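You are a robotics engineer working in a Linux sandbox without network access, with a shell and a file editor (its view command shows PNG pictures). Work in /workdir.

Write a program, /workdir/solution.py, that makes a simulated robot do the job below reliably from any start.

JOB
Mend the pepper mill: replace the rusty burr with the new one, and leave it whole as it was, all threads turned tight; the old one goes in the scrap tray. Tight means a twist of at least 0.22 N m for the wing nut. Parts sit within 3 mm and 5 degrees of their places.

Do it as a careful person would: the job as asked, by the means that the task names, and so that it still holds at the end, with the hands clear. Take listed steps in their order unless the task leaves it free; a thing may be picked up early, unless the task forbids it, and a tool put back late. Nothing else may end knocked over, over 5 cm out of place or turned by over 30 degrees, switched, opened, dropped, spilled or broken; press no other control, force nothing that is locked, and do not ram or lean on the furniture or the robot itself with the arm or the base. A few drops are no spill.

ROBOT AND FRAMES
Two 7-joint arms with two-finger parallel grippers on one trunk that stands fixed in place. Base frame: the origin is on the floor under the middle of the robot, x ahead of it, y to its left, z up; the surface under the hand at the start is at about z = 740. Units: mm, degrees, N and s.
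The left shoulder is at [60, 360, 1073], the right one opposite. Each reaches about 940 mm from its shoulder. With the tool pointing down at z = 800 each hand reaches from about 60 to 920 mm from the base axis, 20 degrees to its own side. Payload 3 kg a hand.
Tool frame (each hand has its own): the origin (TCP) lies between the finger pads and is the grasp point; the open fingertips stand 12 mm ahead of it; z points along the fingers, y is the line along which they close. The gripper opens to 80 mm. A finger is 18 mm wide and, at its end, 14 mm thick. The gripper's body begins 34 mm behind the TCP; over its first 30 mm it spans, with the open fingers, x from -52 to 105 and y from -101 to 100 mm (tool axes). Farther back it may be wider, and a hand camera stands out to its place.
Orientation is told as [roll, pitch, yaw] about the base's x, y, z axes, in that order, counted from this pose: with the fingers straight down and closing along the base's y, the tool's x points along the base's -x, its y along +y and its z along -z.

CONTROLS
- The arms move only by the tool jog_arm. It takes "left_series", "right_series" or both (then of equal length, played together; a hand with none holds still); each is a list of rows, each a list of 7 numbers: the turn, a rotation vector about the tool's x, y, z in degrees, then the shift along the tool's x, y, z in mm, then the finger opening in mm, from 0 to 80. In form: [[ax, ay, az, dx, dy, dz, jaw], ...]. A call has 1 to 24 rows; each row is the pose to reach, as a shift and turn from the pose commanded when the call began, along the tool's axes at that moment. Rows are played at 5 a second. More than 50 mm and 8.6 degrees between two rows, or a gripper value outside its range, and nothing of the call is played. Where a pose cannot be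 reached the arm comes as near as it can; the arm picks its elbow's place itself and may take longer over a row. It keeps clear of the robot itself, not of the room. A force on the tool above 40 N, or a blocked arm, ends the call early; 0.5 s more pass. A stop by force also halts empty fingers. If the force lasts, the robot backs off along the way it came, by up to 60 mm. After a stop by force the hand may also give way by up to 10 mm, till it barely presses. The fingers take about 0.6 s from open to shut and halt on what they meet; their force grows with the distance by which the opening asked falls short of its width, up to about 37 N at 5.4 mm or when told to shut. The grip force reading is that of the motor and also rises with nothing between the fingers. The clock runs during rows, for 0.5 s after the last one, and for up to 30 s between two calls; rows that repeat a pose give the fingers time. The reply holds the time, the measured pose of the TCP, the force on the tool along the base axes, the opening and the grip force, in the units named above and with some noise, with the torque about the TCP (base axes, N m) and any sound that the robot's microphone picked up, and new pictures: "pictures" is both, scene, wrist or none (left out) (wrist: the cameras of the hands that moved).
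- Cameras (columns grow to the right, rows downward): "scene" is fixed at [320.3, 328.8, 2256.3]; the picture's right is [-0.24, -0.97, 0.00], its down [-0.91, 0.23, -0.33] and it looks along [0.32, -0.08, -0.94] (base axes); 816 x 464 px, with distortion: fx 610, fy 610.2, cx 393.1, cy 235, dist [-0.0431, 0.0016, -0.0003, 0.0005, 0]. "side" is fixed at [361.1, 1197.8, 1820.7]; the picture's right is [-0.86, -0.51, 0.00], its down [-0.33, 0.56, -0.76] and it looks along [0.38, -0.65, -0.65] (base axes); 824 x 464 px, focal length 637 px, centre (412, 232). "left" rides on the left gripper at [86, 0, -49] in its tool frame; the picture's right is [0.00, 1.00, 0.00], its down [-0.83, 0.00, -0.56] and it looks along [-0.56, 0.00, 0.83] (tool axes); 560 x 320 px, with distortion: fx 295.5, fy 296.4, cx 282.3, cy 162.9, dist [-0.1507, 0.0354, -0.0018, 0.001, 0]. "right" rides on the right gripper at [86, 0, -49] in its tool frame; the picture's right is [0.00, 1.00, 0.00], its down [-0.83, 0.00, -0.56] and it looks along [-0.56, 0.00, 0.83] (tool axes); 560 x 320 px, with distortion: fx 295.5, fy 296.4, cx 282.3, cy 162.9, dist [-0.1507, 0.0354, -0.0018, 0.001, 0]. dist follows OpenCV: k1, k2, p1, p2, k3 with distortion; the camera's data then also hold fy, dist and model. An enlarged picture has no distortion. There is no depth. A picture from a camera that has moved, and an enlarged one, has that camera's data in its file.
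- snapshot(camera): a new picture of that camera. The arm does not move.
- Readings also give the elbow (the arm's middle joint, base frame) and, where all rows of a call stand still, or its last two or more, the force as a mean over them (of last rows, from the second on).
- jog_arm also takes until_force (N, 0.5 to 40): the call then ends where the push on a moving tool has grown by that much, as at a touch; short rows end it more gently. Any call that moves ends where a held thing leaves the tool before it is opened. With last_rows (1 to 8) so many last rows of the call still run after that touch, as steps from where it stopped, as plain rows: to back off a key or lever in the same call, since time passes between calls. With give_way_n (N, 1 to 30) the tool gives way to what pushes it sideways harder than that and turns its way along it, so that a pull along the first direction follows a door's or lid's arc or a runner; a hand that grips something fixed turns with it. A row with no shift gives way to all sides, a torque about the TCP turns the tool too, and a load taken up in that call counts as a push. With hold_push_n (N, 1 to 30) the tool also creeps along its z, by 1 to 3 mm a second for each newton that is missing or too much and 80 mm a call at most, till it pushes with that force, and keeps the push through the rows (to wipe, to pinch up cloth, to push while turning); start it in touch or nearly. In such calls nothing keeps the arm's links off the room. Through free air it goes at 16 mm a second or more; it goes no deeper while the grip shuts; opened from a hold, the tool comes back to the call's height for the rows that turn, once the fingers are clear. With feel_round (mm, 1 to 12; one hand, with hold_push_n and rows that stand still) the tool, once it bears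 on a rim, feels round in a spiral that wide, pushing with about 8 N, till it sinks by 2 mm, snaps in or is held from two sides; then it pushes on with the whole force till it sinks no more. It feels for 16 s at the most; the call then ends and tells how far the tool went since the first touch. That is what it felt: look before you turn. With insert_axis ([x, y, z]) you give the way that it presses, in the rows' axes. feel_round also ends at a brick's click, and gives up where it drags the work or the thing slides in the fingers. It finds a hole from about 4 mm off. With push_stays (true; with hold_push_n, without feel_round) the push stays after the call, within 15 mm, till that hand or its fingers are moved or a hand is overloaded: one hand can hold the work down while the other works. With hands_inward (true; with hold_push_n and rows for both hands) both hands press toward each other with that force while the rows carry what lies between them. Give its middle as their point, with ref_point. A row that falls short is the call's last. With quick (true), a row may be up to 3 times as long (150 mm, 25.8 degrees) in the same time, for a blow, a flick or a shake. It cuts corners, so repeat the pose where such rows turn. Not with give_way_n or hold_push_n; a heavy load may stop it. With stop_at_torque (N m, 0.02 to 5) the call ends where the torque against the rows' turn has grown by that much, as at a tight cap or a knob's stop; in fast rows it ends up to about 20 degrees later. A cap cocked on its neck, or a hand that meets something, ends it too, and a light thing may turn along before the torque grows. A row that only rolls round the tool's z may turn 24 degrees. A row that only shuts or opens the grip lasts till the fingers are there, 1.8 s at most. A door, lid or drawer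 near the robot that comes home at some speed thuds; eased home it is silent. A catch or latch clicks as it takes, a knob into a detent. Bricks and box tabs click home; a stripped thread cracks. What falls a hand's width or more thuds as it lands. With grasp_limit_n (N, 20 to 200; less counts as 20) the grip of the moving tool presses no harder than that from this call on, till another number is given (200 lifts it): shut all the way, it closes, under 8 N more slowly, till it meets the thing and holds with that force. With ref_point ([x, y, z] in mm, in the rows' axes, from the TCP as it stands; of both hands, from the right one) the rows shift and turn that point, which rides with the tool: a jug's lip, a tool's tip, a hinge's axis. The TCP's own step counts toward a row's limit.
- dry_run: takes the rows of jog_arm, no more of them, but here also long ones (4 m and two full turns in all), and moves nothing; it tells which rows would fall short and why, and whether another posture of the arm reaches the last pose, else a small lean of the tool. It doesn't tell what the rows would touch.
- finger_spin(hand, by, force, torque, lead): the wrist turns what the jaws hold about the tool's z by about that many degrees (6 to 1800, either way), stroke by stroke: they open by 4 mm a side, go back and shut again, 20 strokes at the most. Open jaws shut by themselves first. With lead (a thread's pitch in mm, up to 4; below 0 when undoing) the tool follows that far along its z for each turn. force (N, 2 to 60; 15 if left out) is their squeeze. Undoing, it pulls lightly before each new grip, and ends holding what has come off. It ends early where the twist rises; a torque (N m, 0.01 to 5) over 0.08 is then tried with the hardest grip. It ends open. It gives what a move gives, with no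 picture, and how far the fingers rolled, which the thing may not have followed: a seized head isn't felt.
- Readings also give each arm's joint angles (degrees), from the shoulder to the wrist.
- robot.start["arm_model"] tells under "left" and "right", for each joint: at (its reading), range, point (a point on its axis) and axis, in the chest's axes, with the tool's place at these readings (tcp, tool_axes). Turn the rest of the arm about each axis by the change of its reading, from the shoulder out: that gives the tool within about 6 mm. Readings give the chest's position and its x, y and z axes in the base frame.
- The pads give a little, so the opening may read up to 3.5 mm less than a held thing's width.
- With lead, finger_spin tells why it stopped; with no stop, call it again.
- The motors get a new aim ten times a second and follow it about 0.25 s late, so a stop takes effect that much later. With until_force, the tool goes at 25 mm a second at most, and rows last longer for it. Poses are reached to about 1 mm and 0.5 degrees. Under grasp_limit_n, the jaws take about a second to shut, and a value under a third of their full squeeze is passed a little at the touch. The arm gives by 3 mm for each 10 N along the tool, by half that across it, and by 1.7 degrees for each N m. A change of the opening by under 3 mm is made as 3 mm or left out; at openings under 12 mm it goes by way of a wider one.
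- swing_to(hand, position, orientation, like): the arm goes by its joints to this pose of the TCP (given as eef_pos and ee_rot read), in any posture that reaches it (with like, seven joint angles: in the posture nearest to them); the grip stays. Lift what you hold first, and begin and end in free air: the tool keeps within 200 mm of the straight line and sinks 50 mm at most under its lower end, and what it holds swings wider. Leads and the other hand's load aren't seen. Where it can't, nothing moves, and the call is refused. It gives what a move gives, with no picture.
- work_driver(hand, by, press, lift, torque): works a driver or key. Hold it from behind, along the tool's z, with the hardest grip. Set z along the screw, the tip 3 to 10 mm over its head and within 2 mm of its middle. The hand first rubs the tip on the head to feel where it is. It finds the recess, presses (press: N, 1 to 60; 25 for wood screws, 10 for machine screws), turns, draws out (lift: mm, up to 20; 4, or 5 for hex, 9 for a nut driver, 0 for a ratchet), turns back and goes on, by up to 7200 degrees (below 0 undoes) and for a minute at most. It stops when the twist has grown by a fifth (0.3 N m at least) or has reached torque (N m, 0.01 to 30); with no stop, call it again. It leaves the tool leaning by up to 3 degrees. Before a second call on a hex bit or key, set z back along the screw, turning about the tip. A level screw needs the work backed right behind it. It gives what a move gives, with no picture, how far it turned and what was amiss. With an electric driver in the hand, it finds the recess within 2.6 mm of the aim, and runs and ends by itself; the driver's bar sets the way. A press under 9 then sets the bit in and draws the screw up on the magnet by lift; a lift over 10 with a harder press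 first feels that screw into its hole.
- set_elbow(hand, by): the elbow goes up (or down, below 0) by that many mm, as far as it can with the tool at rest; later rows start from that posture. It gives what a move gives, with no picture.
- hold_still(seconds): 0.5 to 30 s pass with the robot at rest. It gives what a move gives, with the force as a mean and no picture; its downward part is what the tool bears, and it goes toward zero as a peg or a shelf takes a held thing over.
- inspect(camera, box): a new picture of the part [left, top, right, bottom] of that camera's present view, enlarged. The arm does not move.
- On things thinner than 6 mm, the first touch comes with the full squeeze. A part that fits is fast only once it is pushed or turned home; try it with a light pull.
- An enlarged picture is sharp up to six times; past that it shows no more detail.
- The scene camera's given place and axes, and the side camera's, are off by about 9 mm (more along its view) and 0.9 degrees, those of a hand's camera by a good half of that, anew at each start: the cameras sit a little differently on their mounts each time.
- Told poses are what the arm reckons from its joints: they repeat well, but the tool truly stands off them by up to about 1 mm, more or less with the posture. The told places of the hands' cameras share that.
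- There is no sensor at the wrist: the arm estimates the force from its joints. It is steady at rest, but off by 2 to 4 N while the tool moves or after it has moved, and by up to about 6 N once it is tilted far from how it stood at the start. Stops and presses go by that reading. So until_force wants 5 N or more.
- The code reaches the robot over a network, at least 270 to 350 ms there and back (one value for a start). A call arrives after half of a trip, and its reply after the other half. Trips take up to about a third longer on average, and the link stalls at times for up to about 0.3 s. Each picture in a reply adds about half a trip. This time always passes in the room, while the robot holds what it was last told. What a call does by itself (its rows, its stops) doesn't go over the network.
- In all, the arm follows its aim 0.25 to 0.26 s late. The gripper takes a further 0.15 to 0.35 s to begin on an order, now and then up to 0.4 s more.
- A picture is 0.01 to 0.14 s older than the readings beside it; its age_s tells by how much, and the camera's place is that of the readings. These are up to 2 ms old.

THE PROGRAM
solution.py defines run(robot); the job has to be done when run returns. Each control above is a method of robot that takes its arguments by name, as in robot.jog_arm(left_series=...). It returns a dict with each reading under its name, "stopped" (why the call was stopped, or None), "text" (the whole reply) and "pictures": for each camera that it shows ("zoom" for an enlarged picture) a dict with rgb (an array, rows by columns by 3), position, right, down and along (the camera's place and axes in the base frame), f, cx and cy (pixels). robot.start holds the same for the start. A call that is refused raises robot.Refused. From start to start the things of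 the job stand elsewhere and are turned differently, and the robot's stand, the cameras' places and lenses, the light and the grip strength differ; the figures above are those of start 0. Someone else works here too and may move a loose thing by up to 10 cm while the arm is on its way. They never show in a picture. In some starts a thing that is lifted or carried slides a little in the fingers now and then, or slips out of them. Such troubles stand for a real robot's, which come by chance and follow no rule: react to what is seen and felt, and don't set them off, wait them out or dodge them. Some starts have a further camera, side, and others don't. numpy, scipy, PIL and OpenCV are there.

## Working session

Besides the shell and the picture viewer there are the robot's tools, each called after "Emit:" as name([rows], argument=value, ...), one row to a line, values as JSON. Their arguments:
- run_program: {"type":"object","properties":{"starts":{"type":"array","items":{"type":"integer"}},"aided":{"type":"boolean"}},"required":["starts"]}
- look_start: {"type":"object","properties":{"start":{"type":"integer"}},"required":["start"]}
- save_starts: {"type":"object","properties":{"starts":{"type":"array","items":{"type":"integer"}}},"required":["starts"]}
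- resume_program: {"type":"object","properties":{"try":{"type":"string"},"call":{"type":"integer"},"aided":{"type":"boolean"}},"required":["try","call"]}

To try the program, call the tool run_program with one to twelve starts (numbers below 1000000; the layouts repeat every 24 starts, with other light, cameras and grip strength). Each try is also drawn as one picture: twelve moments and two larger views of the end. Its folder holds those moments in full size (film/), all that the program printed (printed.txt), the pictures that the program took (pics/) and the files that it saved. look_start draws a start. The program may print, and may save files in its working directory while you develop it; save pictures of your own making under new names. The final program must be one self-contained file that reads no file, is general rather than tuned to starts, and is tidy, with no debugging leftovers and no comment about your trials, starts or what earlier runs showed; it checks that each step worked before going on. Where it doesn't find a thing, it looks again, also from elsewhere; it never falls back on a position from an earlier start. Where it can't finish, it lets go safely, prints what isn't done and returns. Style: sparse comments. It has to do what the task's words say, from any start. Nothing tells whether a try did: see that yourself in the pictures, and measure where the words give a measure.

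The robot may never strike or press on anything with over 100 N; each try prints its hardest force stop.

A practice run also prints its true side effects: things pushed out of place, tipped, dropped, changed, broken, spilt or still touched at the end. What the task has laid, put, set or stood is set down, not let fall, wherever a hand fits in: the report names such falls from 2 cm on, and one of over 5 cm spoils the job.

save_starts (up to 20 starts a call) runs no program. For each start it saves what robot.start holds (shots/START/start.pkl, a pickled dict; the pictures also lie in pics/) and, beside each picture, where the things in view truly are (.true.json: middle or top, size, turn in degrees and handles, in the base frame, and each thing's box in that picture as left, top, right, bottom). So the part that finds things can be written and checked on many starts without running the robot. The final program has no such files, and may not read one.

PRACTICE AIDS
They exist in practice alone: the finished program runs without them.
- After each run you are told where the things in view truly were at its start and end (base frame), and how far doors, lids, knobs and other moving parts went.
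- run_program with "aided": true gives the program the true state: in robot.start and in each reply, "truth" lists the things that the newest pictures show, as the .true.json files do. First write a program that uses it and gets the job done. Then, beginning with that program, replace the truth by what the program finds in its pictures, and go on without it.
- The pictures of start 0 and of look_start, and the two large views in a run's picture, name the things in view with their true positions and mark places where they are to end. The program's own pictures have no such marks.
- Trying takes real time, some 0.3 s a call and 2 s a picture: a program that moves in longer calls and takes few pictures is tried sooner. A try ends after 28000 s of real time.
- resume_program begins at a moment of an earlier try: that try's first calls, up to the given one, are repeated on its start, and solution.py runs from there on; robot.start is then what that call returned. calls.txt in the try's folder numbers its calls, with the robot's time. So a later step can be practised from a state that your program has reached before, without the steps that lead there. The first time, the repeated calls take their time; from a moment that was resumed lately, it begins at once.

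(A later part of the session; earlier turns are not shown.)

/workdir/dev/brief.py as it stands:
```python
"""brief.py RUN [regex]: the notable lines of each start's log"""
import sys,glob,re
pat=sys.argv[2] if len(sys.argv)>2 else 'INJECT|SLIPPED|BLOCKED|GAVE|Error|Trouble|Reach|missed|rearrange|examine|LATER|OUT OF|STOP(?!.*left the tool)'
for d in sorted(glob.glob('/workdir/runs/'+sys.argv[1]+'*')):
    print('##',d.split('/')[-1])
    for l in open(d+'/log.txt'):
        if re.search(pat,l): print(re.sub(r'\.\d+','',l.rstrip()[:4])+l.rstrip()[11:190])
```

Emit:
run_program(starts=[1,6,7,8,9,13,15,17], aided=true)

```text
start 1: the program ran to its end; ended at 1107 s after 494 calls; force stops 0; side effects: none; picture: runs/034_start1/film.png
truly, at the start (base frame, mm): burr middle [701.0, -22.0, 813.0], turned -99.0 degrees; green hopper middle [800.0, 120.0, 840.0], turned -90.0 degrees; red bridge middle [800.0, 120.0, 883.0], turned -90.0 degrees; crank middle [833.0, 101.0, 927.0], turned -30.0 degrees; wing nut middle [800.0, 180.0, 892.0], turned -90.0 degrees; wing nut middle [800.0, 60.0, 892.0], turned -90.0 degrees; rusty burr middle [800.0, 120.0, 861.0], turned -90.0 degrees; scrap tray top [820.0, -195.0, 744.0], turned -90.0 degrees; spindle block middle [701.0, -22.0, 750.0], turned -99.0 degrees; scrap tray middle [820.0, -195.0, 754.0], turned -90.0 degrees
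truly, at the end (base frame, mm): burr middle [800.0, 120.0, 861.0], turned -88.0 degrees; green hopper middle [801.0, 119.0, 840.0], turned -93.0 degrees; red bridge middle [801.0, 119.0, 883.0], turned -90.0 degrees; crank middle [834.0, 102.0, 927.0], turned -28.0 degrees; wing nut middle [800.0, 180.0, 893.0], turned 100.0 degrees; wing nut middle [800.0, 60.0, 892.0], turned 171.0 degrees; rusty burr middle [818.0, -195.0, 757.0], turned 91.0 degrees; scrap tray top [820.0, -195.0, 744.0], turned -90.0 degrees
The mill is mended.

start 6: the program ran to its end; ended at 1220 s after 545 calls; force stops 0; side effects: none; picture: runs/034_start6/film.png
truly, at the start (base frame, mm): burr middle [671.0, -23.0, 813.0], turned -85.0 degrees; green hopper middle [800.0, 120.0, 840.0], turned -90.0 degrees; red bridge middle [800.0, 120.0, 883.0], turned -90.0 degrees; crank middle [833.0, 101.0, 927.0], turned -30.0 degrees; wing nut middle [800.0, 180.0, 892.0], turned -90.0 degrees; wing nut middle [800.0, 60.0, 892.0], turned -90.0 degrees; rusty burr middle [800.0, 120.0, 861.0], turned -90.0 degrees; scrap tray top [820.0, -195.0, 744.0], turned -90.0 degrees; spindle block middle [671.0, -23.0, 750.0], turned -85.0 degrees; scrap tray middle [820.0, -195.0, 754.0], turned -90.0 degrees
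truly, at the end (base frame, mm): burr middle [801.0, 120.0, 861.0], turned -89.0 degrees; green hopper middle [801.0, 120.0, 840.0], turned -91.0 degrees; red bridge middle [801.0, 119.0, 883.0], turned -90.0 degrees; crank middle [834.0, 101.0, 927.0], turned -29.0 degrees; wing nut middle [800.0, 180.0, 893.0], turned 101.0 degrees; wing nut middle [800.0, 60.0, 892.0], turned 165.0 degrees; rusty burr middle [820.0, -196.0, 757.0], turned 91.0 degrees; scrap tray top [820.0, -195.0, 744.0], turned -90.0 degrees
The mill is mended.

start 7: the program ran to its end; ended at 1261 s after 550 calls; force stops 0; side effects: none; picture: runs/034_start7/film.png
truly, at the start (base frame, mm): burr middle [661.0, -56.0, 813.0], turned -67.0 degrees; green hopper middle [800.0, 120.0, 840.0], turned -90.0 degrees; red bridge middle [800.0, 120.0, 883.0], turned -90.0 degrees; crank middle [833.0, 101.0, 927.0], turned -30.0 degrees; wing nut middle [800.0, 180.0, 892.0], turned -90.0 degrees; wing nut middle [800.0, 60.0, 892.0], turned -90.0 degrees; rusty burr middle [800.0, 120.0, 861.0], turned -90.0 degrees; scrap tray top [820.0, -195.0, 744.0], turned -90.0 degrees; spindle block middle [661.0, -56.0, 750.0], turned -67.0 degrees; scrap tray middle [820.0, -195.0, 754.0], turned -90.0 degrees
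truly, at the end (base frame, mm): burr middle [800.0, 120.0, 861.0], turned -89.0 degrees; green hopper middle [801.0, 119.0, 840.0], turned -73.0 degrees; red bridge middle [801.0, 119.0, 883.0], turned -90.0 degrees; crank middle [834.0, 101.0, 927.0], turned -30.0 degrees; wing nut middle [800.0, 180.0, 893.0], turned -94.0 degrees; wing nut middle [800.0, 60.0, 892.0], turned 157.0 degrees; rusty burr middle [819.0, -195.0, 757.0], turned 91.0 degrees; scrap tray top [820.0, -195.0, 744.0], turned -90.0 degrees
The mill is mended.

start 8: the program ran to its end; ended at 608 s after 249 calls; force stops 0; side effects: mill hopper on the floor; mill hopper is still touched; picture: runs/034_start8/film.png
truly, at the start (base frame, mm): burr middle [700.0, -9.0, 813.0], turned -122.0 degrees; green hopper middle [800.0, 120.0, 840.0], turned -90.0 degrees; red bridge middle [800.0, 120.0, 883.0], turned -90.0 degrees; crank middle [833.0, 101.0, 927.0], turned -30.0 degrees; wing nut middle [800.0, 180.0, 892.0], turned -90.0 degrees; wing nut middle [800.0, 60.0, 892.0], turned -90.0 degrees; rusty burr middle [800.0, 120.0, 861.0], turned -90.0 degrees; scrap tray top [820.0, -195.0, 744.0], turned -90.0 degrees; spindle block middle [700.0, -9.0, 750.0], turned -122.0 degrees; scrap tray middle [820.0, -195.0, 754.0], turned -90.0 degrees
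truly, at the end (base frame, mm): burr middle [700.0, -9.0, 813.0], turned -122.0 degrees; red bridge middle [629.0, 249.0, 751.0], turned -91.0 degrees; crank middle [700.0, 570.0, 757.0], turned 28.0 degrees; wing nut middle [638.0, 470.0, 750.0], turned -1.0 degrees; wing nut middle [640.0, 389.0, 750.0], turned -10.0 degrees; rusty burr middle [799.0, 120.0, 861.0], turned -90.0 degrees; scrap tray top [820.0, -195.0, 744.0], turned -90.0 degrees
Stopped: the hopper is not to be found. Not done: clear the base; lay the rusty burr in the tray; put in the new burr; put on the hopper; put on the bridge; screw on the first wing nut; screw on the second wing nut; tighten both wing nuts fully; put on the crank.

start 9: the program ran to its end; ended at 1158 s after 515 calls; force stops 0; side effects: none; picture: runs/034_start9/film.png
truly, at the start (base frame, mm): burr middle [664.0, 42.0, 813.0], turned -116.0 degrees; green hopper middle [800.0, 120.0, 840.0], turned -90.0 degrees; red bridge middle [800.0, 120.0, 883.0], turned -90.0 degrees; crank middle [833.0, 101.0, 927.0], turned -30.0 degrees; wing nut middle [800.0, 180.0, 892.0], turned -90.0 degrees; wing nut middle [800.0, 60.0, 892.0], turned -90.0 degrees; rusty burr middle [800.0, 120.0, 861.0], turned -90.0 degrees; scrap tray top [820.0, -195.0, 744.0], turned -90.0 degrees; spindle block middle [664.0, 42.0, 750.0], turned -116.0 degrees
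truly, at the end (base frame, mm): burr middle [800.0, 119.0, 861.0], turned -148.0 degrees; green hopper middle [800.0, 119.0, 840.0], turned -90.0 degrees; red bridge middle [801.0, 119.0, 883.0], turned -90.0 degrees; crank middle [834.0, 101.0, 927.0], turned -29.0 degrees; wing nut middle [800.0, 180.0, 893.0], turned 121.0 degrees; wing nut middle [800.0, 60.0, 892.0], turned -141.0 degrees; rusty burr middle [819.0, -200.0, 757.0], turned 92.0 degrees; scrap tray top [820.0, -195.0, 744.0], turned -90.0 degrees
The mill is mended.

start 13: the program ran to its end; ended at 1345 s after 588 calls; force stops 0; side effects: none; picture: runs/034_start13/film.png
truly, at the start (base frame, mm): burr middle [670.0, 64.0, 813.0], turned -109.0 degrees; green hopper middle [800.0, 120.0, 840.0], turned -90.0 degrees; red bridge middle [800.0, 120.0, 883.0], turned -90.0 degrees; crank middle [833.0, 101.0, 927.0], turned -30.0 degrees; wing nut middle [800.0, 180.0, 892.0], turned -90.0 degrees; wing nut middle [800.0, 60.0, 892.0], turned -90.0 degrees; rusty burr middle [800.0, 120.0, 861.0], turned -90.0 degrees; scrap tray top [820.0, -195.0, 744.0], turned -90.0 degrees
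truly, at the end (base frame, mm): burr middle [800.0, 120.0, 861.0], turned -148.0 degrees; green hopper middle [801.0, 119.0, 840.0], turned -92.0 degrees; red bridge middle [801.0, 119.0, 883.0], turned -90.0 degrees; crank middle [834.0, 101.0, 927.0], turned -28.0 degrees; wing nut middle [800.0, 180.0, 893.0], turned 142.0 degrees; wing nut middle [800.0, 60.0, 892.0], turned 6.0 degrees; rusty burr middle [820.0, -192.0, 757.0], turned 89.0 degrees; scrap tray top [820.0, -195.0, 744.0], turned -90.0 degrees
The mill is mended.

start 15: the program ran to its end; ended at 1121 s after 504 calls; force stops 0; side effects: none; picture: runs/034_start15/film.png
truly, at the start (base frame, mm): burr middle [637.0, 38.0, 813.0], turned -96.0 degrees; green hopper middle [800.0, 120.0, 840.0], turned -90.0 degrees; red bridge middle [800.0, 120.0, 883.0], turned -90.0 degrees; crank middle [833.0, 101.0, 927.0], turned -30.0 degrees; wing nut middle [800.0, 180.0, 892.0], turned -90.0 degrees; wing nut middle [800.0, 60.0, 892.0], turned -90.0 degrees; rusty burr middle [800.0, 120.0, 861.0], turned -90.0 degrees; scrap tray top [820.0, -195.0, 744.0], turned -90.0 degrees; spindle block middle [637.0, 38.0, 750.0], turned -96.0 degrees
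truly, at the end (base frame, mm): burr middle [800.0, 120.0, 861.0], turned -88.0 degrees; green hopper middle [801.0, 119.0, 840.0], turned -91.0 degrees; red bridge middle [801.0, 119.0, 883.0], turned -90.0 degrees; crank middle [834.0, 101.0, 927.0], turned -28.0 degrees; wing nut middle [800.0, 180.0, 893.0], turned -165.0 degrees; wing nut middle [800.0, 60.0, 892.0], turned -178.0 degrees; rusty burr middle [821.0, -195.0, 757.0], turned 89.0 degrees; scrap tray top [820.0, -195.0, 744.0], turned -90.0 degrees
The mill is mended.

start 17: the program ran to its end; ended at 1258 s after 564 calls; force stops 0; side effects: none; picture: runs/034_start17/film.png
truly, at the start (base frame, mm): burr middle [666.0, 15.0, 813.0], turned -66.0 degrees; green hopper middle [800.0, 120.0, 840.0], turned -90.0 degrees; red bridge middle [800.0, 120.0, 883.0], turned -90.0 degrees; crank middle [833.0, 101.0, 927.0], turned -30.0 degrees; wing nut middle [800.0, 180.0, 892.0], turned -90.0 degrees; wing nut middle [800.0, 60.0, 892.0], turned -90.0 degrees; rusty burr middle [800.0, 120.0, 861.0], turned -90.0 degrees; scrap tray top [820.0, -195.0, 744.0], turned -90.0 degrees; spindle block middle [666.0, 15.0, 750.0], turned -66.0 degrees
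truly, at the end (base frame, mm): burr middle [801.0, 119.0, 861.0], turned -88.0 degrees; green hopper middle [800.0, 120.0, 840.0], turned -90.0 degrees; red bridge middle [801.0, 119.0, 883.0], turned -90.0 degrees; crank middle [834.0, 101.0, 927.0], turned -29.0 degrees; wing nut middle [800.0, 180.0, 893.0], turned 171.0 degrees; wing nut middle [800.0, 60.0, 892.0], turned 154.0 degrees; rusty burr middle [817.0, -206.0, 757.0], turned 94.0 degrees; scrap tray top [820.0, -195.0, 744.0], turned -90.0 degrees
The mill is mended.
```

```bash
cd /workdir && python dev/brief.py 034 | head -150
```

```text
## 034_start1
## 034_start13
 143 SLIPPED wing nut [796.2 61.1 945.3 | 0.2 -0.2 77.8]
 151 examine wing nut T[818.5 45.5 907.1 | -52.7 65.3 14.4] 0.05 0.00 [800.2  59.5 890.5] 104.65 885.48
 164 examine wing nut [693.1 -0.3 740.1 | 0.0 -0.7 36.7] 0.66 0.87 [693.2  -0.4 745.4] 0.66 740.04
 315 rearrange wing nut [693.1 -0.3 740.8 | 0.0 0.0 36.7] left T[693.1 -0.3 755.3 | 0.0 0.0 70.0] 18.17 0
 350 examine wing nut [640.2 388.7 740.5 | 0.7 0.0 74.8] 0.71 0.94 [640.6 389.5 745.2] 0.72 740.40
## 034_start15
## 034_start17
 233 examine rusty burr T[883.6 -211.9 766.8 | -77.3 58.9 -84.8] 0.68 0.80 [ 830.6 -206.9  759.1] 96.53 746.06
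 271 BLOCKED new burr the left hand cannot get to [ 774.  116. 1004.]
## 034_start6
 288 SLIPPED bridge [629.7 249.6 765.5 | -0.2 0.2 -91.2]
 298 examine bridge [627.8 249.7 739.7 | 2.0 0.0 88.3] 0.83 0.97 [622.7 252.3 761. ] 2.00 739.23
## 034_start7
  99 SLIPPED wing nut [640.4 468.0 945.5 | -0.2 -0.2 20.5]
 114 examine wing nut [651.3 442.2 740.3 | 0.2 0.0 30.2] 0.74 0.96 [651.1 441.3 745.2] 0.23 740.28
 198 SLIPPED hopper [780.2 340.0 782.3 | 0.6 -0.4 -73.5]
 208 examine hopper [760.7 312.3 766.0 | 26.9 -67.7 4.2] 0.93 0.99 [735.3 287.2 753.4] 70.19 739.74
 263 rearrange hopper [760.7 312.3 766.6 | 12.3 69.7 -134.1] left T[682.3 314.0 788.4 | 4.7 25.1 -143.6] 4.10 -45.00
 291 examine hopper [781.1 397.8 740.6 | -0.1 0.1 -110.4] 0.89 0.99 [800.7 397.2 752.7] 0.11 740.51
## 034_start8
 193 SLIPPED hopper [789.5 239.5 947.2 | 0.1 -0.1 -81.3]
 220 LEFT FOR LATER hopper
 247 OUT OF REACH the hopper is not to be found
 247 GAVE UP Traceback (most recent call last):
    utOfReach(f"the {part.name} is not to be found")
<runOutOfReach: the hopper is not to be found
## 034_start9
```

```bash
cd /workdir && ls runs | tail -20 && ls runs/034_start8 && wc -l dev/src/*.py
```

```text
030_start2
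030_start4
030_start7
031_start4
032_start0
032_start2
033_start1
033_start4
033_start5
033_start6
033_start7
033_start8
034_start1
034_start13
034_start15
034_start17
034_start6
034_start7
034_start8
034_start9
calls.txt
film
film.png
log.txt
notes.pkl
picorder.txt
pics
printed.txt
solution.py
state00.pkl
state01.pkl
state02.pkl
state03.pkl
state04.pkl
state05.pkl
state06.pkl
trace.txt
   80 dev/src/00_head.py
  130 dev/src/10_shapes.py
  342 dev/src/20_vision.py
  189 dev/src/30_arm.py
  824 dev/src/40_job.py
 1565 total
```

```bash
cd /workdir && cat dev/src/00_head.py dev/src/10_shapes.py dev/src/20_vision.py
```

```text
"""Replace the rusty burr of a pepper mill with the new one and put the mill together again."""
from contextlib import suppress
from itertools import chain, cycle, product

import cv2
import numpy as np
from scipy.spatial import ConvexHull
from scipy.spatial.transform import Rotation
from scipy.special import expit

DOWN = np.diag([-1.0, 1.0, -1.0])
UP = np.array([0.0, 0.0, 1.0])
TABLE = 740.0


class Trouble(Exception):
    """A step did not work."""


# ---------------------------------------------------------------- frames

def frame(at=(0, 0, 0), yaw=0.0, pitch=0.0, roll=0.0):
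    pose = np.eye(4)
    pose[:3, :3] = Rotation.from_euler("xyz", [roll, pitch, yaw], degrees=True).as_matrix()
    pose[:3, 3] = at
    return pose


def tool_at(at, yaw, pitch=0.0, roll=0.0):
    pose = frame(at, yaw, pitch, roll)
    pose[:3, :3] = pose[:3, :3] @ DOWN
    return pose


def nudge(step):
    """The pose of a shift (mm) and a rotation vector (degrees)."""
    pose = np.eye(4)
    pose[:3, :3] = Rotation.from_rotvec(step[3:], degrees=True).as_matrix()
    pose[:3, 3] = step[:3]
    return pose


def inverse(pose):
    back = np.eye(4)
    back[:3, :3] = pose[:3, :3].T
    back[:3, 3] = -pose[:3, :3].T @ pose[:3, 3]
    return back


def apply(pose, points):
    return np.asarray(points, float) @ pose[:3, :3].T + pose[:3, 3]


def raised(pose, by):
    return frame((0, 0, by)) @ pose


def yaw_of(pose):
    return np.degrees(np.arctan2(pose[1, 0], pose[0, 0]))


def tilt_of(pose):
    return np.degrees(np.arccos(np.clip(pose[2, 2], -1, 1)))


def heading(vector):
    return np.degrees(np.arctan2(vector[1], vector[0]))


def unit(angle):
    return np.array([np.cos(np.radians(angle)), np.sin(np.radians(angle)), 0.0])


def nearest(angle, to, period=360.0):
    return to + (angle - to + period / 2) % period - period / 2


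def apart(a, b):
    return float(np.hypot(a[0] - b[0], a[1] - b[1]))


# ---------------------------------------------------------------- shapes

class Solid:
    """A convex piece of a part, in the part's frame."""

    def __init__(self, colour, points):
        hull = ConvexHull(points)
        self.colour, self.volume = colour, hull.volume
        self.points = hull.points[hull.vertices]
        self.planes = np.unique(hull.equations.round(5), axis=0)

    def met_at(self, eye, ends):
        """Where the rays from the eye enter the solid (1 at their ends), or infinity."""
        rate = (ends - eye) @ self.planes[:, :3].T
        with np.errstate(divide="ignore", invalid="ignore"):
            t = -(self.planes[:, :3] @ eye + self.planes[:, 3]) / rate
        enter = np.where(rate < 0, t, -np.inf).max(axis=1)
        leave = np.where(rate >= 0, t, np.inf).min(axis=1)
        return np.where((enter < leave) & (leave > 0), enter, np.inf)


def turned(colour, profile, x=0.0, sides=36):
    a = (np.arange(sides) + 0.5) * 2 * np.pi / sides
    return Solid(colour, [(x + r * c, r * s, z) for z, r in profile for c, s in zip(np.cos(a), np.sin(a))])


def slab(colour, xs, ys, zs):
    return Solid(colour, [(x, y, z) for x in xs for y in ys for z in zs])


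def plate(colour, outline, half):
    return Solid(colour, [(x, y, z) for x, z in outline for y in (-half, half)])


def burr_solids(colour):
    return [turned(colour, [(0, 2), (2.7, 4), (15, 4)]), turned(colour, [(15, 19), (17, 19), (41, 9.8)]),
            turned(colour, [(40, 6), (118, 6)]), turned(colour, [(118, 5.4), (136, 5.4)], sides=12)]


def fingers(gap):
    return [Solid(None, [(x, side * (gap / 2 + y), z) for z, half, back in ((12, 8, 14), (5, 9.5, 16), (-34, 10, 28))
                         for x in (-half, half) for y in (0.3, back)]) for side in (-1, 1)]


WING = [(6, 1), (15.8, 7.2), (18.4, 17.2), (16.2, 20.6), (11.1, 20.6), (7.1, 12)]
NUT = [turned("brass", [(0, 9), (11.1, 7.8)]), plate("brass", WING, 1.7), plate("brass", [(-x, z) for x, z in WING], 1.7)]
CRANK = [turned("black", [(0, 11.5), (13.8, 11.5)]), slab("black", (0, 81.5), (-6.8, 6.8), (0, 5)),
         turned("rust", [(10, 8), (15.6, 12.5), (29.6, 12.5), (32.6, 10.7)], x=74),
         turned("black", [(5, 6.5), (10, 6.5)], x=74, sides=12)]
BRIDGE = [slab("red", (-74, 74), (-11.8, 11.8), (0, 9.9)), turned("red", [(9.9, 11.9), (22, 11.9)])]
HOPPER = [turned("green", [(0, 28), (30.3, 28)]), turned("green", [(30.3, 28), (50.2, 46), (63.8, 46)], sides=48)]
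BLOCK = [slab("wood", (-32, 32), (-32, 32), (0, 20))]
TRAY = [Solid("grey", [(sx * (77 + r * np.cos(a)), sy * (47.5 + r * np.sin(a)), z) for z, r in ((0, 11), (27.6, 12.5))
                       for sx in (-1, 1) for sy in (-1, 1) for a in np.linspace(0, np.pi / 2, 5)])]
TRAY_WALLS = [slab("grey", (-88, 88), (-58, 58), (0, 4)),
              *[slab("grey", (side * 86, side * 90), (-60, 60), (0, 28)) for side in (-1, 1)],
              *[slab("grey", (-90, 90), (side * 56, side * 60), (0, 28)) for side in (-1, 1)]]
BASE = [slab("rust", (-98, 98), (-70, 70), (0, 11)), slab("rust", (-80, 80), (-58, 58), (11, 52)),
        slab("black", (-80, 80), (-60, 60), (52, 68)), turned("black", [(68, 33.8), (74, 33.8)]),
        *[turned(colour, profile, x=x, sides=12) for x in (-60, 60)
          for colour, profile in (("black", [(68, 6), (132, 6)]), ("steel", [(132, 4), (156, 4)]))]]


def moved(solids, pose):
    return [Solid(solid.colour, apply(pose, solid.points)) for solid in solids]


def corners_of(solids):
    return np.concatenate([solid.points for solid in solids])


def middle_of(solids):
    return (corners_of(solids).min(axis=0) + corners_of(solids).max(axis=0)) / 2


def lowest(solids, pose):
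    return apply(pose, corners_of(solids))[:, 2].min()


def length_of(solids):
    return np.ptp(corners_of(solids), axis=0).max()


TOP = moved(BRIDGE, frame(132 * UP)) + moved(HOPPER, frame(68 * UP))
STOCK = BLOCK + moved(burr_solids(None), frame(5 * UP))


def lattice(xs, ys, zs, step=9.0):
    axes = [np.linspace(a, b, int(np.ceil((b - a) / step)) + 1) for a, b in (xs, ys, zs)]
    return np.stack(np.meshgrid(*axes), axis=-1).reshape(-1, 3)


def filling(solids):
    corners = corners_of(solids)
    points = lattice(*zip(corners.min(axis=0), corners.max(axis=0)), 2.0)
    return points[np.any([(points @ solid.planes[:, :3].T + solid.planes[:, 3]).max(axis=1) < 0.5 for solid in solids], axis=0)]


HAND = np.concatenate([lattice((-20, 20), (-101, 101), (-100, -34)), lattice((-52, -20), (-25, 25), (-100, -45)),
                       lattice((20, 70), (-10, 10), (-90, -60)), lattice((68, 103), (-22, 22), (-90, -53)),
                       lattice((-45, 45), (-45, 45), (-210, -100), 12.0)])


def finger_points(gap):
    finger = np.concatenate([lattice((-9, 9), (0, 14), (0, 12), 5.0), lattice((-9, 9), (0, 22), (-34, 0), 7.0)])
    finger = finger + (0, gap / 2, 0)
    return np.concatenate([finger, finger * (1, -1, 1)])


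def hand_points(gap):
    return np.concatenate([finger_points(gap), HAND])


def sag(tool, gap):
    """The height over the table that the tool's origin needs at its attitude."""
    return max(-(finger_points(gap) @ tool[2, :3]).min(), 3 - (HAND @ tool[2, :3]).min())


def clearance(points, obstacles):
    """The least distance from the points to the obstacles, counted up to 30 mm."""
    least = 30.0
    for solids, pose in obstacles:
        local = apply(inverse(pose), points)
        for solid in solids:
            near = local[np.all((local > solid.points.min(axis=0) - 30) & (local < solid.points.max(axis=0) + 30), axis=1)]
            if len(near):
                least = min(least, (near @ solid.planes[:, :3].T + solid.planes[:, 3]).max(axis=1).min())
    return least


# ---------------------------------------------------------------- pictures

CONTRASTS = {"brass": ("black", "red", "green", "grey", "rust", "steel"), "red": ("black", "green", "grey", "wood", "steel"),
             "green": ("black", "red", "grey", "wood", "rust", "steel"), "rust": ("black", "green", "grey"),
             "black": ("red", "wood"), "steel": ("black", "wood")}


def likeness(rgb, table, loose=False):
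    """How much the pixels look like each colour (0 to 1), judged against the table's colour."""
    tone = np.log((rgb * (table.mean() / table) + 12) / (table.mean() + 12))
    warm, yellow, light = tone[..., 0] - tone[..., 1], tone[..., 1] - tone[..., 2], tone.max(axis=-1)
    return {
        "red": expit((warm - yellow - (0.12 if loose else 0.55)) / 0.06) * expit((warm - (0.2 if loose else 0.35)) / 0.05),
        "green": expit((-warm - 0.17) / 0.04) * expit((yellow + 0.08) / 0.05),
        "brass": expit((yellow - 0.3) / 0.06) * expit((yellow - np.minimum(warm + 0.1, 0.5)) / 0.05) * expit(warm / 0.03),
        "wood": expit((yellow - 0.17) / 0.04) * expit((0.33 - warm) / 0.04) * expit((warm - 0.05) / 0.03),
        "rust": expit((warm - 0.3) / 0.05) * expit((yellow - 0.05) / 0.06) * expit((warm - yellow + 0.1) / 0.06),
        "black": expit((-light - 0.85) / 0.12) * expit((0.25 - np.abs(warm)) / 0.06),
        "grey": np.maximum(expit((-yellow - 0.09) / 0.025), expit((-light - 0.55) / 0.08)) * expit((0.12 - np.abs(warm)) / 0.04),
        "steel": np.maximum(expit((-yellow - 0.08) / 0.02), expit((-light - 0.24) / 0.04) * expit((0.08 - yellow) / 0.03))
                 * expit((0.12 - np.abs(warm)) / 0.04) * expit((light + 1.1) / 0.08),
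        "table": expit((0.13 - np.hypot(warm, yellow)) / 0.02) * expit((light + 0.6) / 0.08),
    }


class View:
    """A picture with its camera; `fix` is the camera's pose relative to the told one."""

    def __init__(self, picture, fix, tint=None):
        self.rgb = np.asarray(picture["rgb"], np.float32)
        self.told = np.eye(4)
        axes = np.array([picture["right"], picture["down"], picture["along"]], float).T
        self.told[:3, :3] = Rotation.from_matrix(axes).as_matrix()
        self.told[:3, 3] = picture["position"]
        self.pose = self.told @ fix
        self.focal = np.array([picture["f"], picture.get("fy", picture["f"])], float)
        self.centre = np.array([picture["cx"], picture["cy"]], float)
        self.dist = np.array(picture.get("dist", np.zeros(5)), float)
        self.size = np.array(self.rgb.shape[1::-1])
        self.fingers = []
        pixels = self.rgb[::4, ::4].reshape(-1, 3)
        pale = pixels[pixels.min(axis=1) > max(0.68 * pixels.max(axis=1).mean(), 40)]
        level = np.median(pale if len(pale) > 200 else pixels, axis=0) + 1
        self.table = (level if tint is None else tint * level.mean()).astype(np.float32)
        self.tint = self.table / self.table.mean()

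    def distort(self, flat):
        k1, k2, p1, p2, k3 = self.dist
        x, y = flat[..., 0], flat[..., 1]
        r2 = x * x + y * y
        gain = 1 + r2 * (k1 + r2 * (k2 + r2 * k3))
        bent = np.stack([x * gain + 2 * p1 * x * y + p2 * (r2 + 2 * x * x),
                         y * gain + 2 * p2 * x * y + p1 * (r2 + 2 * y * y)], axis=-1)
        return bent * self.focal + self.centre

    def project(self, points, pose=None):
        local = apply(inverse(self.pose if pose is None else pose), points)
        return self.distort(local[..., :2] / np.maximum(local[..., 2:], 1.0))

    def shows(self, pixels, margin=0):
        return np.all((pixels >= margin) & (pixels <= self.size - 1 - margin), axis=-1)

    def rays(self, pixels):
        """The lines of sight of pixels, in the base frame, one unit deep."""
        flat = (np.asarray(pixels, float) - self.centre) / self.focal
        for _ in range(6):
            flat = flat + (pixels - self.distort(flat)) / self.focal
        return flat @ self.pose[:3, :2].T + self.pose[:3, 2]

    def point(self, pixel, z):
        """The point at height z that a pixel shows."""
        ray = self.rays(pixel)
        return self.pose[:3, 3] + ray * (z - self.pose[2, 3]) / min(ray[2], -1e-3)

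    def depth(self, point):
        return max((point - self.pose[:3, 3]) @ self.pose[:3, 2], 1.0)

    def scale(self, point):
        """Pixels per millimetre at a point."""
        return self.focal[0] / self.depth(point)

    def sample(self, pixels):
        pixels = np.ascontiguousarray(pixels, np.float32)
        return cv2.remap(self.rgb, pixels[..., 0], pixels[..., 1], cv2.INTER_LINEAR, borderMode=cv2.BORDER_REPLICATE)


def outline(view, solids, pose, others=(), spacing=3.0):
    """Points on the visible outline of each colour: in the part's frame, with picture normals."""
    to_camera = inverse(view.pose) @ pose
    points, normals, owners = [], [], []
    for index, solid in enumerate(solids):
        local = apply(to_camera, solid.points)
        ahead = local[:, 2] > 5
        if solid.colour is None or ahead.sum() < 3:
            continue
        flat = local[ahead, :2] / local[ahead, 2:]
        ring = cv2.convexHull((flat * view.focal).astype(np.float32), returnPoints=False).ravel()
        ring = np.append(ring, ring[0])
        sides = np.diff(flat[ring], axis=0)
        run = np.append(0, np.cumsum(np.linalg.norm(sides, axis=1))) * view.focal[0]
        at = np.arange(spacing / 2, run[-1], max(spacing, run[-1] / 400))
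        side = np.searchsorted(run, at) - 1
        share = ((at - run[side]) / np.diff(run)[side])[:, None]
        corners, depth = solid.points[ahead][ring], local[ahead, 2:][ring]
        near, far = (1 - share) / depth[side], share / depth[side + 1]
        points.append((corners[side] * near + corners[side + 1] * far) / (near + far))
        normals.append(np.stack([sides[side, 1], -sides[side, 0]], axis=1))
        owners.append(np.full(len(at), index))
    if not points:
        return np.zeros((0, 3)), np.zeros((0, 2)), np.zeros(0, object)
    points, normals, owners = np.concatenate(points), np.concatenate(normals), np.concatenate(owners)
    normals /= np.linalg.norm(normals, axis=1, keepdims=True)
    colours = np.array([solid.colour for solid in solids], object)[owners]

    local = apply(to_camera, points)
    flat = local[:, :2] / local[:, 2:]
    pixels = view.distort(flat)
    along = view.distort(flat + 1e-3 * np.stack([-normals[:, 1], normals[:, 0]], axis=1)) - pixels
    keep = view.shows(pixels, 4) & (np.abs(flat).max(axis=1) < 1.5)
    beside = local + np.pad(normals, ((0, 0), (0, 1))) * local[:, 2:] * 2.0 / view.focal[0]
    for group, place in [(solids, pose), *others, *view.fingers]:
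        back = inverse(place) @ view.pose
        for index, solid in enumerate(group):
            test = keep & (owners != index) if group is solids and place is pose else keep.copy()
            met = solid.met_at(back[:3, 3], apply(back, beside[test]))
            blends = (colours[test] == solid.colour) | (solid.colour is None)
            keep[test] = met >= np.where(blends, np.inf, 0.995)
    normals = np.stack([along[:, 1], -along[:, 0]], axis=1) / np.linalg.norm(along, axis=1, keepdims=True)
    return points[keep], normals[keep], colours[keep]


def edges(view, pixels, normals, colours, reach):
    """Along each normal, the offset (pixels) at which the colour ends, and whether it does."""
    steps = np.arange(-np.ceil(reach) - 3.5, np.ceil(reach) + 3.6, 0.5)
    line = pixels[:, None] + normals[:, None] * steps[None, :, None]
    across = np.stack([-normals[:, 1], normals[:, 0]], axis=1)[:, None]
    strip = sum(view.sample(line + k * across) for k in (-0.8, 0, 0.8)) / 3
    like = likeness(strip, view.table, loose=True)
    # Steel mirrors its surroundings, so only its contrast with the background tells where it ends.
    contrast = np.log((strip + 20) / (strip[:, -4:].mean(axis=1, keepdims=True) + 20))
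    like["steel"] = expit((np.linalg.norm(contrast, axis=2) + 2 * np.ptp(contrast, axis=2) - 0.3) / 0.07)
    member = np.zeros(strip.shape[:2], np.float32)
    for colour in set(colours):
        member[colours == colour] = like[colour][colours == colour]
    smooth = cv2.GaussianBlur(128 * (strip / 128) ** 2, (7, 1), 1.3)
    slope = np.linalg.norm(np.gradient(smooth, axis=1), axis=2)
    mean = cv2.blur(member, (5, 1))
    fall = np.clip(np.roll(mean, 4, axis=1) - np.roll(mean, -4, axis=1), 0, 1)
    peak = (slope >= np.roll(slope, 1, axis=1)) & (slope >= np.roll(slope, -1, axis=1))
    worth = peak * fall * np.sqrt(slope) * (np.abs(steps) <= reach) * np.exp(-0.5 * (steps / reach) ** 2)
    best, row = np.clip(worth.argmax(axis=1), 1, len(steps) - 2), np.arange(len(pixels))
    a, b, c = (slope[row, best + k] for k in (-1, 0, 1))
    offset = steps[best] + 0.25 * (a - c) / np.minimum(a - 2 * b + c, -1e-6)
    found = (worth[row, best] > 0) & (fall[row, best] > 0.3) & (b > 0.4)
    return np.where(found, offset, 0.0), found


def fit(solids, pose, views, slack, reach=6.0, pivot=None, others=(), camera_slack=(0,) * 6):
    """Fit a part's outline to the views. `slack` is the doubt in its pose (mm, degrees) in the
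    pivot's frame, `reach` how far (mm) to search. Returns the pose and the share of the outline found."""
    pivot = pose if pivot is None else pivot
    doubt = np.array([*slack, *camera_slack], float)
    free = np.flatnonzero(doubt)
    cameras, within = [view.pose for view in views], inverse(pivot) @ pose
    state, share = np.zeros(12), 0.0

    def placed(x):
        return pivot @ nudge(x[:6]) @ within

    def offsets(x, marks):
        part, fix = placed(x), nudge(x[6:])
        return np.concatenate([((view.project(apply(part, points), camera @ fix) - goals) * normals).sum(axis=1)
                               for view, camera, points, normals, goals in marks])

    for narrow in (1.0, 0.7, 0.4, 0.2, 0.1, 0.0):
        part, marks, total, widths = placed(state), [], 0, []
        for view, camera in zip(views, cameras):
            points, normals, colours = outline(view, solids, part, others)
            if len(points):
                pixels = view.project(apply(part, points))
                width = float(np.clip(narrow * reach * view.scale(apply(part, points.mean(axis=0))), 3.0, 60.0))
                offset, found = edges(view, pixels, normals, colours, width)
                goals = pixels + normals * offset[:, None]
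                marks.append((view, camera, points[found], normals[found], goals[found]))
                widths.append(np.full(found.sum(), width))
                total += len(points)
        if sum(map(len, widths)) < 12:
            return pose, 0.0
        tolerance = 0.25 * np.concatenate(widths)
        for _ in range(3):
            miss = offsets(state, marks)
            weight = 0.25 / (1 + (miss / tolerance) ** 2) / np.maximum(tolerance / 3, 1) ** 2
            rates = np.stack([(offsets(state + 0.01 * np.eye(12)[k], marks) - miss) / 0.01 for k in free], axis=1)
            stiffness = rates.T @ (rates * weight[:, None]) + np.diag(doubt[free] ** -2.0)
            state[free] -= np.linalg.solve(stiffness, rates.T @ (weight * miss) + state[free] / doubt[free] ** 2)
        for view, camera in zip(views, cameras):
            view.pose = camera @ nudge(state[6:])
        share = np.sum(np.abs(offsets(state, marks)) < 1.5) / total
    return placed(state), share


def silhouette(view, solids, pose, corner, shape):
    mask = np.zeros(shape, np.uint8)
    for solid in solids:
        if apply(inverse(view.pose) @ pose, solid.points)[:, 2].min() > 5:
            pixels = np.clip(view.project(apply(pose, solid.points)) - corner, -2000, 2000)
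            cv2.fillConvexPoly(mask, cv2.convexHull(np.round(pixels * 16).astype(np.int32)), 1, cv2.LINE_8, 4)
    return mask


def backdrop(view, known):
    """For each pixel, the depth and the colour of the nearest known thing."""
    depth, colours = np.full(view.rgb.shape[:2], np.inf), np.full(view.rgb.shape[:2], "table", object)
    for solids, pose in [*known, *view.fingers]:
        back, eye = inverse(pose), view.pose[:3, 3]
        for solid in solids:
            rows, columns = np.nonzero(silhouette(view, [solid], pose, (0, 0), depth.shape))
            met = solid.met_at(apply(back, eye), apply(back, eye + view.rays(np.stack([columns, rows], axis=1))))
            nearer = met < depth[rows, columns]
            depth[rows[nearer], columns[nearer]], colours[rows[nearer], columns[nearer]] = met[nearer], solid.colour
    return depth, colours


def colour_mask(view, solids, known=(), clear_from=np.inf):
    """Where the picture has a part's colours, and where it could show them. Known things hide the part,
    unless they lie beyond the depth `clear_from` and its colour stands out against theirs."""
    rgb = cv2.GaussianBlur(view.rgb, (0, 0), 0.7)
    bare = likeness(rgb, view.table)["table"].astype(np.float32)
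    shade = (cv2.blur(bare * rgb.mean(axis=2) / view.table.mean(), (81, 81)) + 0.02) / (cv2.blur(bare, (81, 81)) + 0.02)
    like = likeness(rgb / shade[..., None], view.table)
    depth, behind = backdrop(view, known)
    mask, visible = np.zeros(depth.shape, bool), np.ones(depth.shape, bool)
    for colour in {solid.colour for solid in solids}:
        stands_out = np.any([behind == other for other in ("table", *CONTRASTS.get(colour, ()))], axis=0)
        shown = cv2.erode((stands_out & (depth >= clear_from)).astype(np.uint8), np.ones((5, 5), np.uint8)) > 0
        mask |= shown & (like[colour] > 0.5)
        visible &= shown
    return mask, visible | mask


def overlap(view, solids, pose, mask, visible):
    """How well a part's silhouette covers the mask about it (0 to 1)."""
    pixels = view.project(apply(pose, corners_of(solids)))
    pad = 4 + 0.15 * np.ptp(pixels, axis=0).max()
    low = np.clip(pixels.min(axis=0) - pad, 0, view.size).astype(int)
    high = np.clip(pixels.max(axis=0) + pad, 0, view.size).astype(int)
    if np.any(high <= low):
        return 0.0
    window = np.s_[low[1]:high[1], low[0]:high[0]]
    drawn = (silhouette(view, solids, pose, low, mask[window].shape) > 0) & visible[window]
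    return (drawn & mask[window]).sum() / max((drawn | mask[window]).sum(), 1)


def blobs(mask):
    """The pixels (column, row) of each patch of a mask."""
    joined = cv2.morphologyEx(mask.astype(np.uint8), cv2.MORPH_CLOSE, np.ones((5, 5), np.uint8))
    count, labels, stats, _ = cv2.connectedComponentsWithStats(joined)
    return [np.argwhere(labels == k)[:, ::-1] for k in range(1, count) if stats[k, 4] >= 12]


def in_front(spot):
    return spot[0] > 420 and apart(spot, (0, 0)) < 1100


def sightings(view, solids, known=()):
    """Poses upright on the table that explain the patches of a thing's colours, as (overlap, pose), the best first."""
    mask, visible = colour_mask(view, solids, known)
    corners = corners_of(solids)
    middle, length = middle_of(solids), length_of(solids)
    found = []
    for pixels in blobs(mask):
        aim = view.point((pixels.min(axis=0) + pixels.max(axis=0)) / 2, TABLE + middle[2])
        if in_front(aim) and 0.25 < np.ptp(pixels, axis=0).max() / view.scale(aim) / length < 2.2:
            poses = []
            for yaw in range(0, 180, 15):
                pose = frame(aim, yaw) @ frame(-middle)
                drawn = view.project(apply(pose, corners))
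                pose[:3, 3] += aim - view.point((drawn.min(axis=0) + drawn.max(axis=0)) / 2, aim[2])
                poses.append((overlap(view, solids, pose, mask, visible), pose))
            found.append(max(poses, key=lambda entry: entry[0]))
    return sorted(found, key=lambda entry: -entry[0])


def patches(view, solids, known):
    """Spots at which the picture may show a part, however it lies, as (promise, spot)."""
    depth, found, length = backdrop(view, known)[0], [], length_of(solids)
    for pixels in blobs(colour_mask(view, solids, known, 0)[0]):
        centre = pixels.mean(axis=0)
        ground = min(view.depth(view.point(centre, TABLE)), np.median(depth[pixels[:, 1], pixels[:, 0]]))
        spot = view.pose[:3, 3] + view.rays(centre) * (ground - 0.15 * length)
        pose = frame(spot, heading(view.pose[:3, 0]), roll=60) @ frame(-middle_of(solids))
        area = len(pixels) / max(silhouette(view, solids, pose, (0, 0), depth.shape).sum(), 1)
        if in_front(spot) and 0.15 < area < 3 and np.ptp(pixels, axis=0).max() < 2 * length * view.scale(spot):
            found.append((min(area, 1 / area), spot))
    return found


def locate(solids, views, known, spot, hints=()):
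    """The pose of any attitude near a spot that best explains the views, with its overlap and its share of outline."""
    middle, length = middle_of(solids), length_of(solids)
    windows, square, target = [], 0.02 * np.eye(3), 0.02 * spot
    for view in views:
        mask, visible = colour_mask(view, solids, known, view.depth(spot) - 0.4 * length)
        centre, radius = view.project(spot), (0.7 * length + 25) * view.scale(spot)
        near = [pixels for pixels in blobs(mask) if np.linalg.norm(pixels.mean(axis=0) - centre) < radius]
        if near:
            pixels = np.concatenate([blob for blob in near if len(blob) > 0.15 * max(map(len, near))])
            ray = view.rays((pixels.min(axis=0) + pixels.max(axis=0)) / 2)
            across = np.eye(3) - np.outer(ray, ray) / (ray @ ray)
            square, target = square + across, target + across @ view.pose[:3, 3]
        low, high = (np.clip(centre + side * 1.3 * radius, 0, view.size).astype(int) for side in (-1, 1))
        window = np.s_[low[1]:high[1], low[0]:high[0]]
        if mask[window].size:
            windows.append((view, low, mask[window], visible[window]))

    def rated(pose):
        pose = raised(pose, max(TABLE - lowest(solids, pose), 0))
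        shared, covered = 0, 1
        for view, low, mask, visible in windows:
            drawn = (silhouette(view, solids, pose, low, mask.shape) > 0) & visible
            shared, covered = shared + np.count_nonzero(drawn & mask), covered + np.count_nonzero(drawn | mask)
        return shared / covered, pose

    def stirred(entry, by):
        pivot = frame(apply(entry[1], middle))
        step = nudge(by * chance.normal(size=6) * np.repeat([0.07 * length, 12], 3))
        return max(entry, rated(pivot @ step @ inverse(pivot) @ entry[1]), key=lambda trial: trial[0])

    chance, centre = np.random.default_rng(0), np.linalg.solve(square, target)
    guesses = [rated(frame(centre, yaw, pitch, roll) @ frame(-middle))
               for yaw in range(0, 360, 20) for pitch in (-60, -30, 0, 30, 60) for roll in range(0, 360, 45)]
    for keep, by in ((40, 1.0), (14, 0.5), (5, 0.25)):
        guesses = sorted(guesses, key=lambda entry: -entry[0])[:keep]
        for _ in range(500 // keep):
            guesses = [stirred(entry, by * chance.random()) for entry in guesses]
    results = []
    for _, pose in guesses + sorted(map(rated, hints), key=lambda entry: -entry[0])[:3]:
        for reach in (6, 3):
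            pose, share = fit(solids, pose, views, (4, 4, 4, 10, 10, 10), reach, frame(apply(pose, middle)), known)
        results.append((pose, rated(pose)[0], share))
    return max(results, key=lambda result: result[1] + 0.5 * result[2])
```

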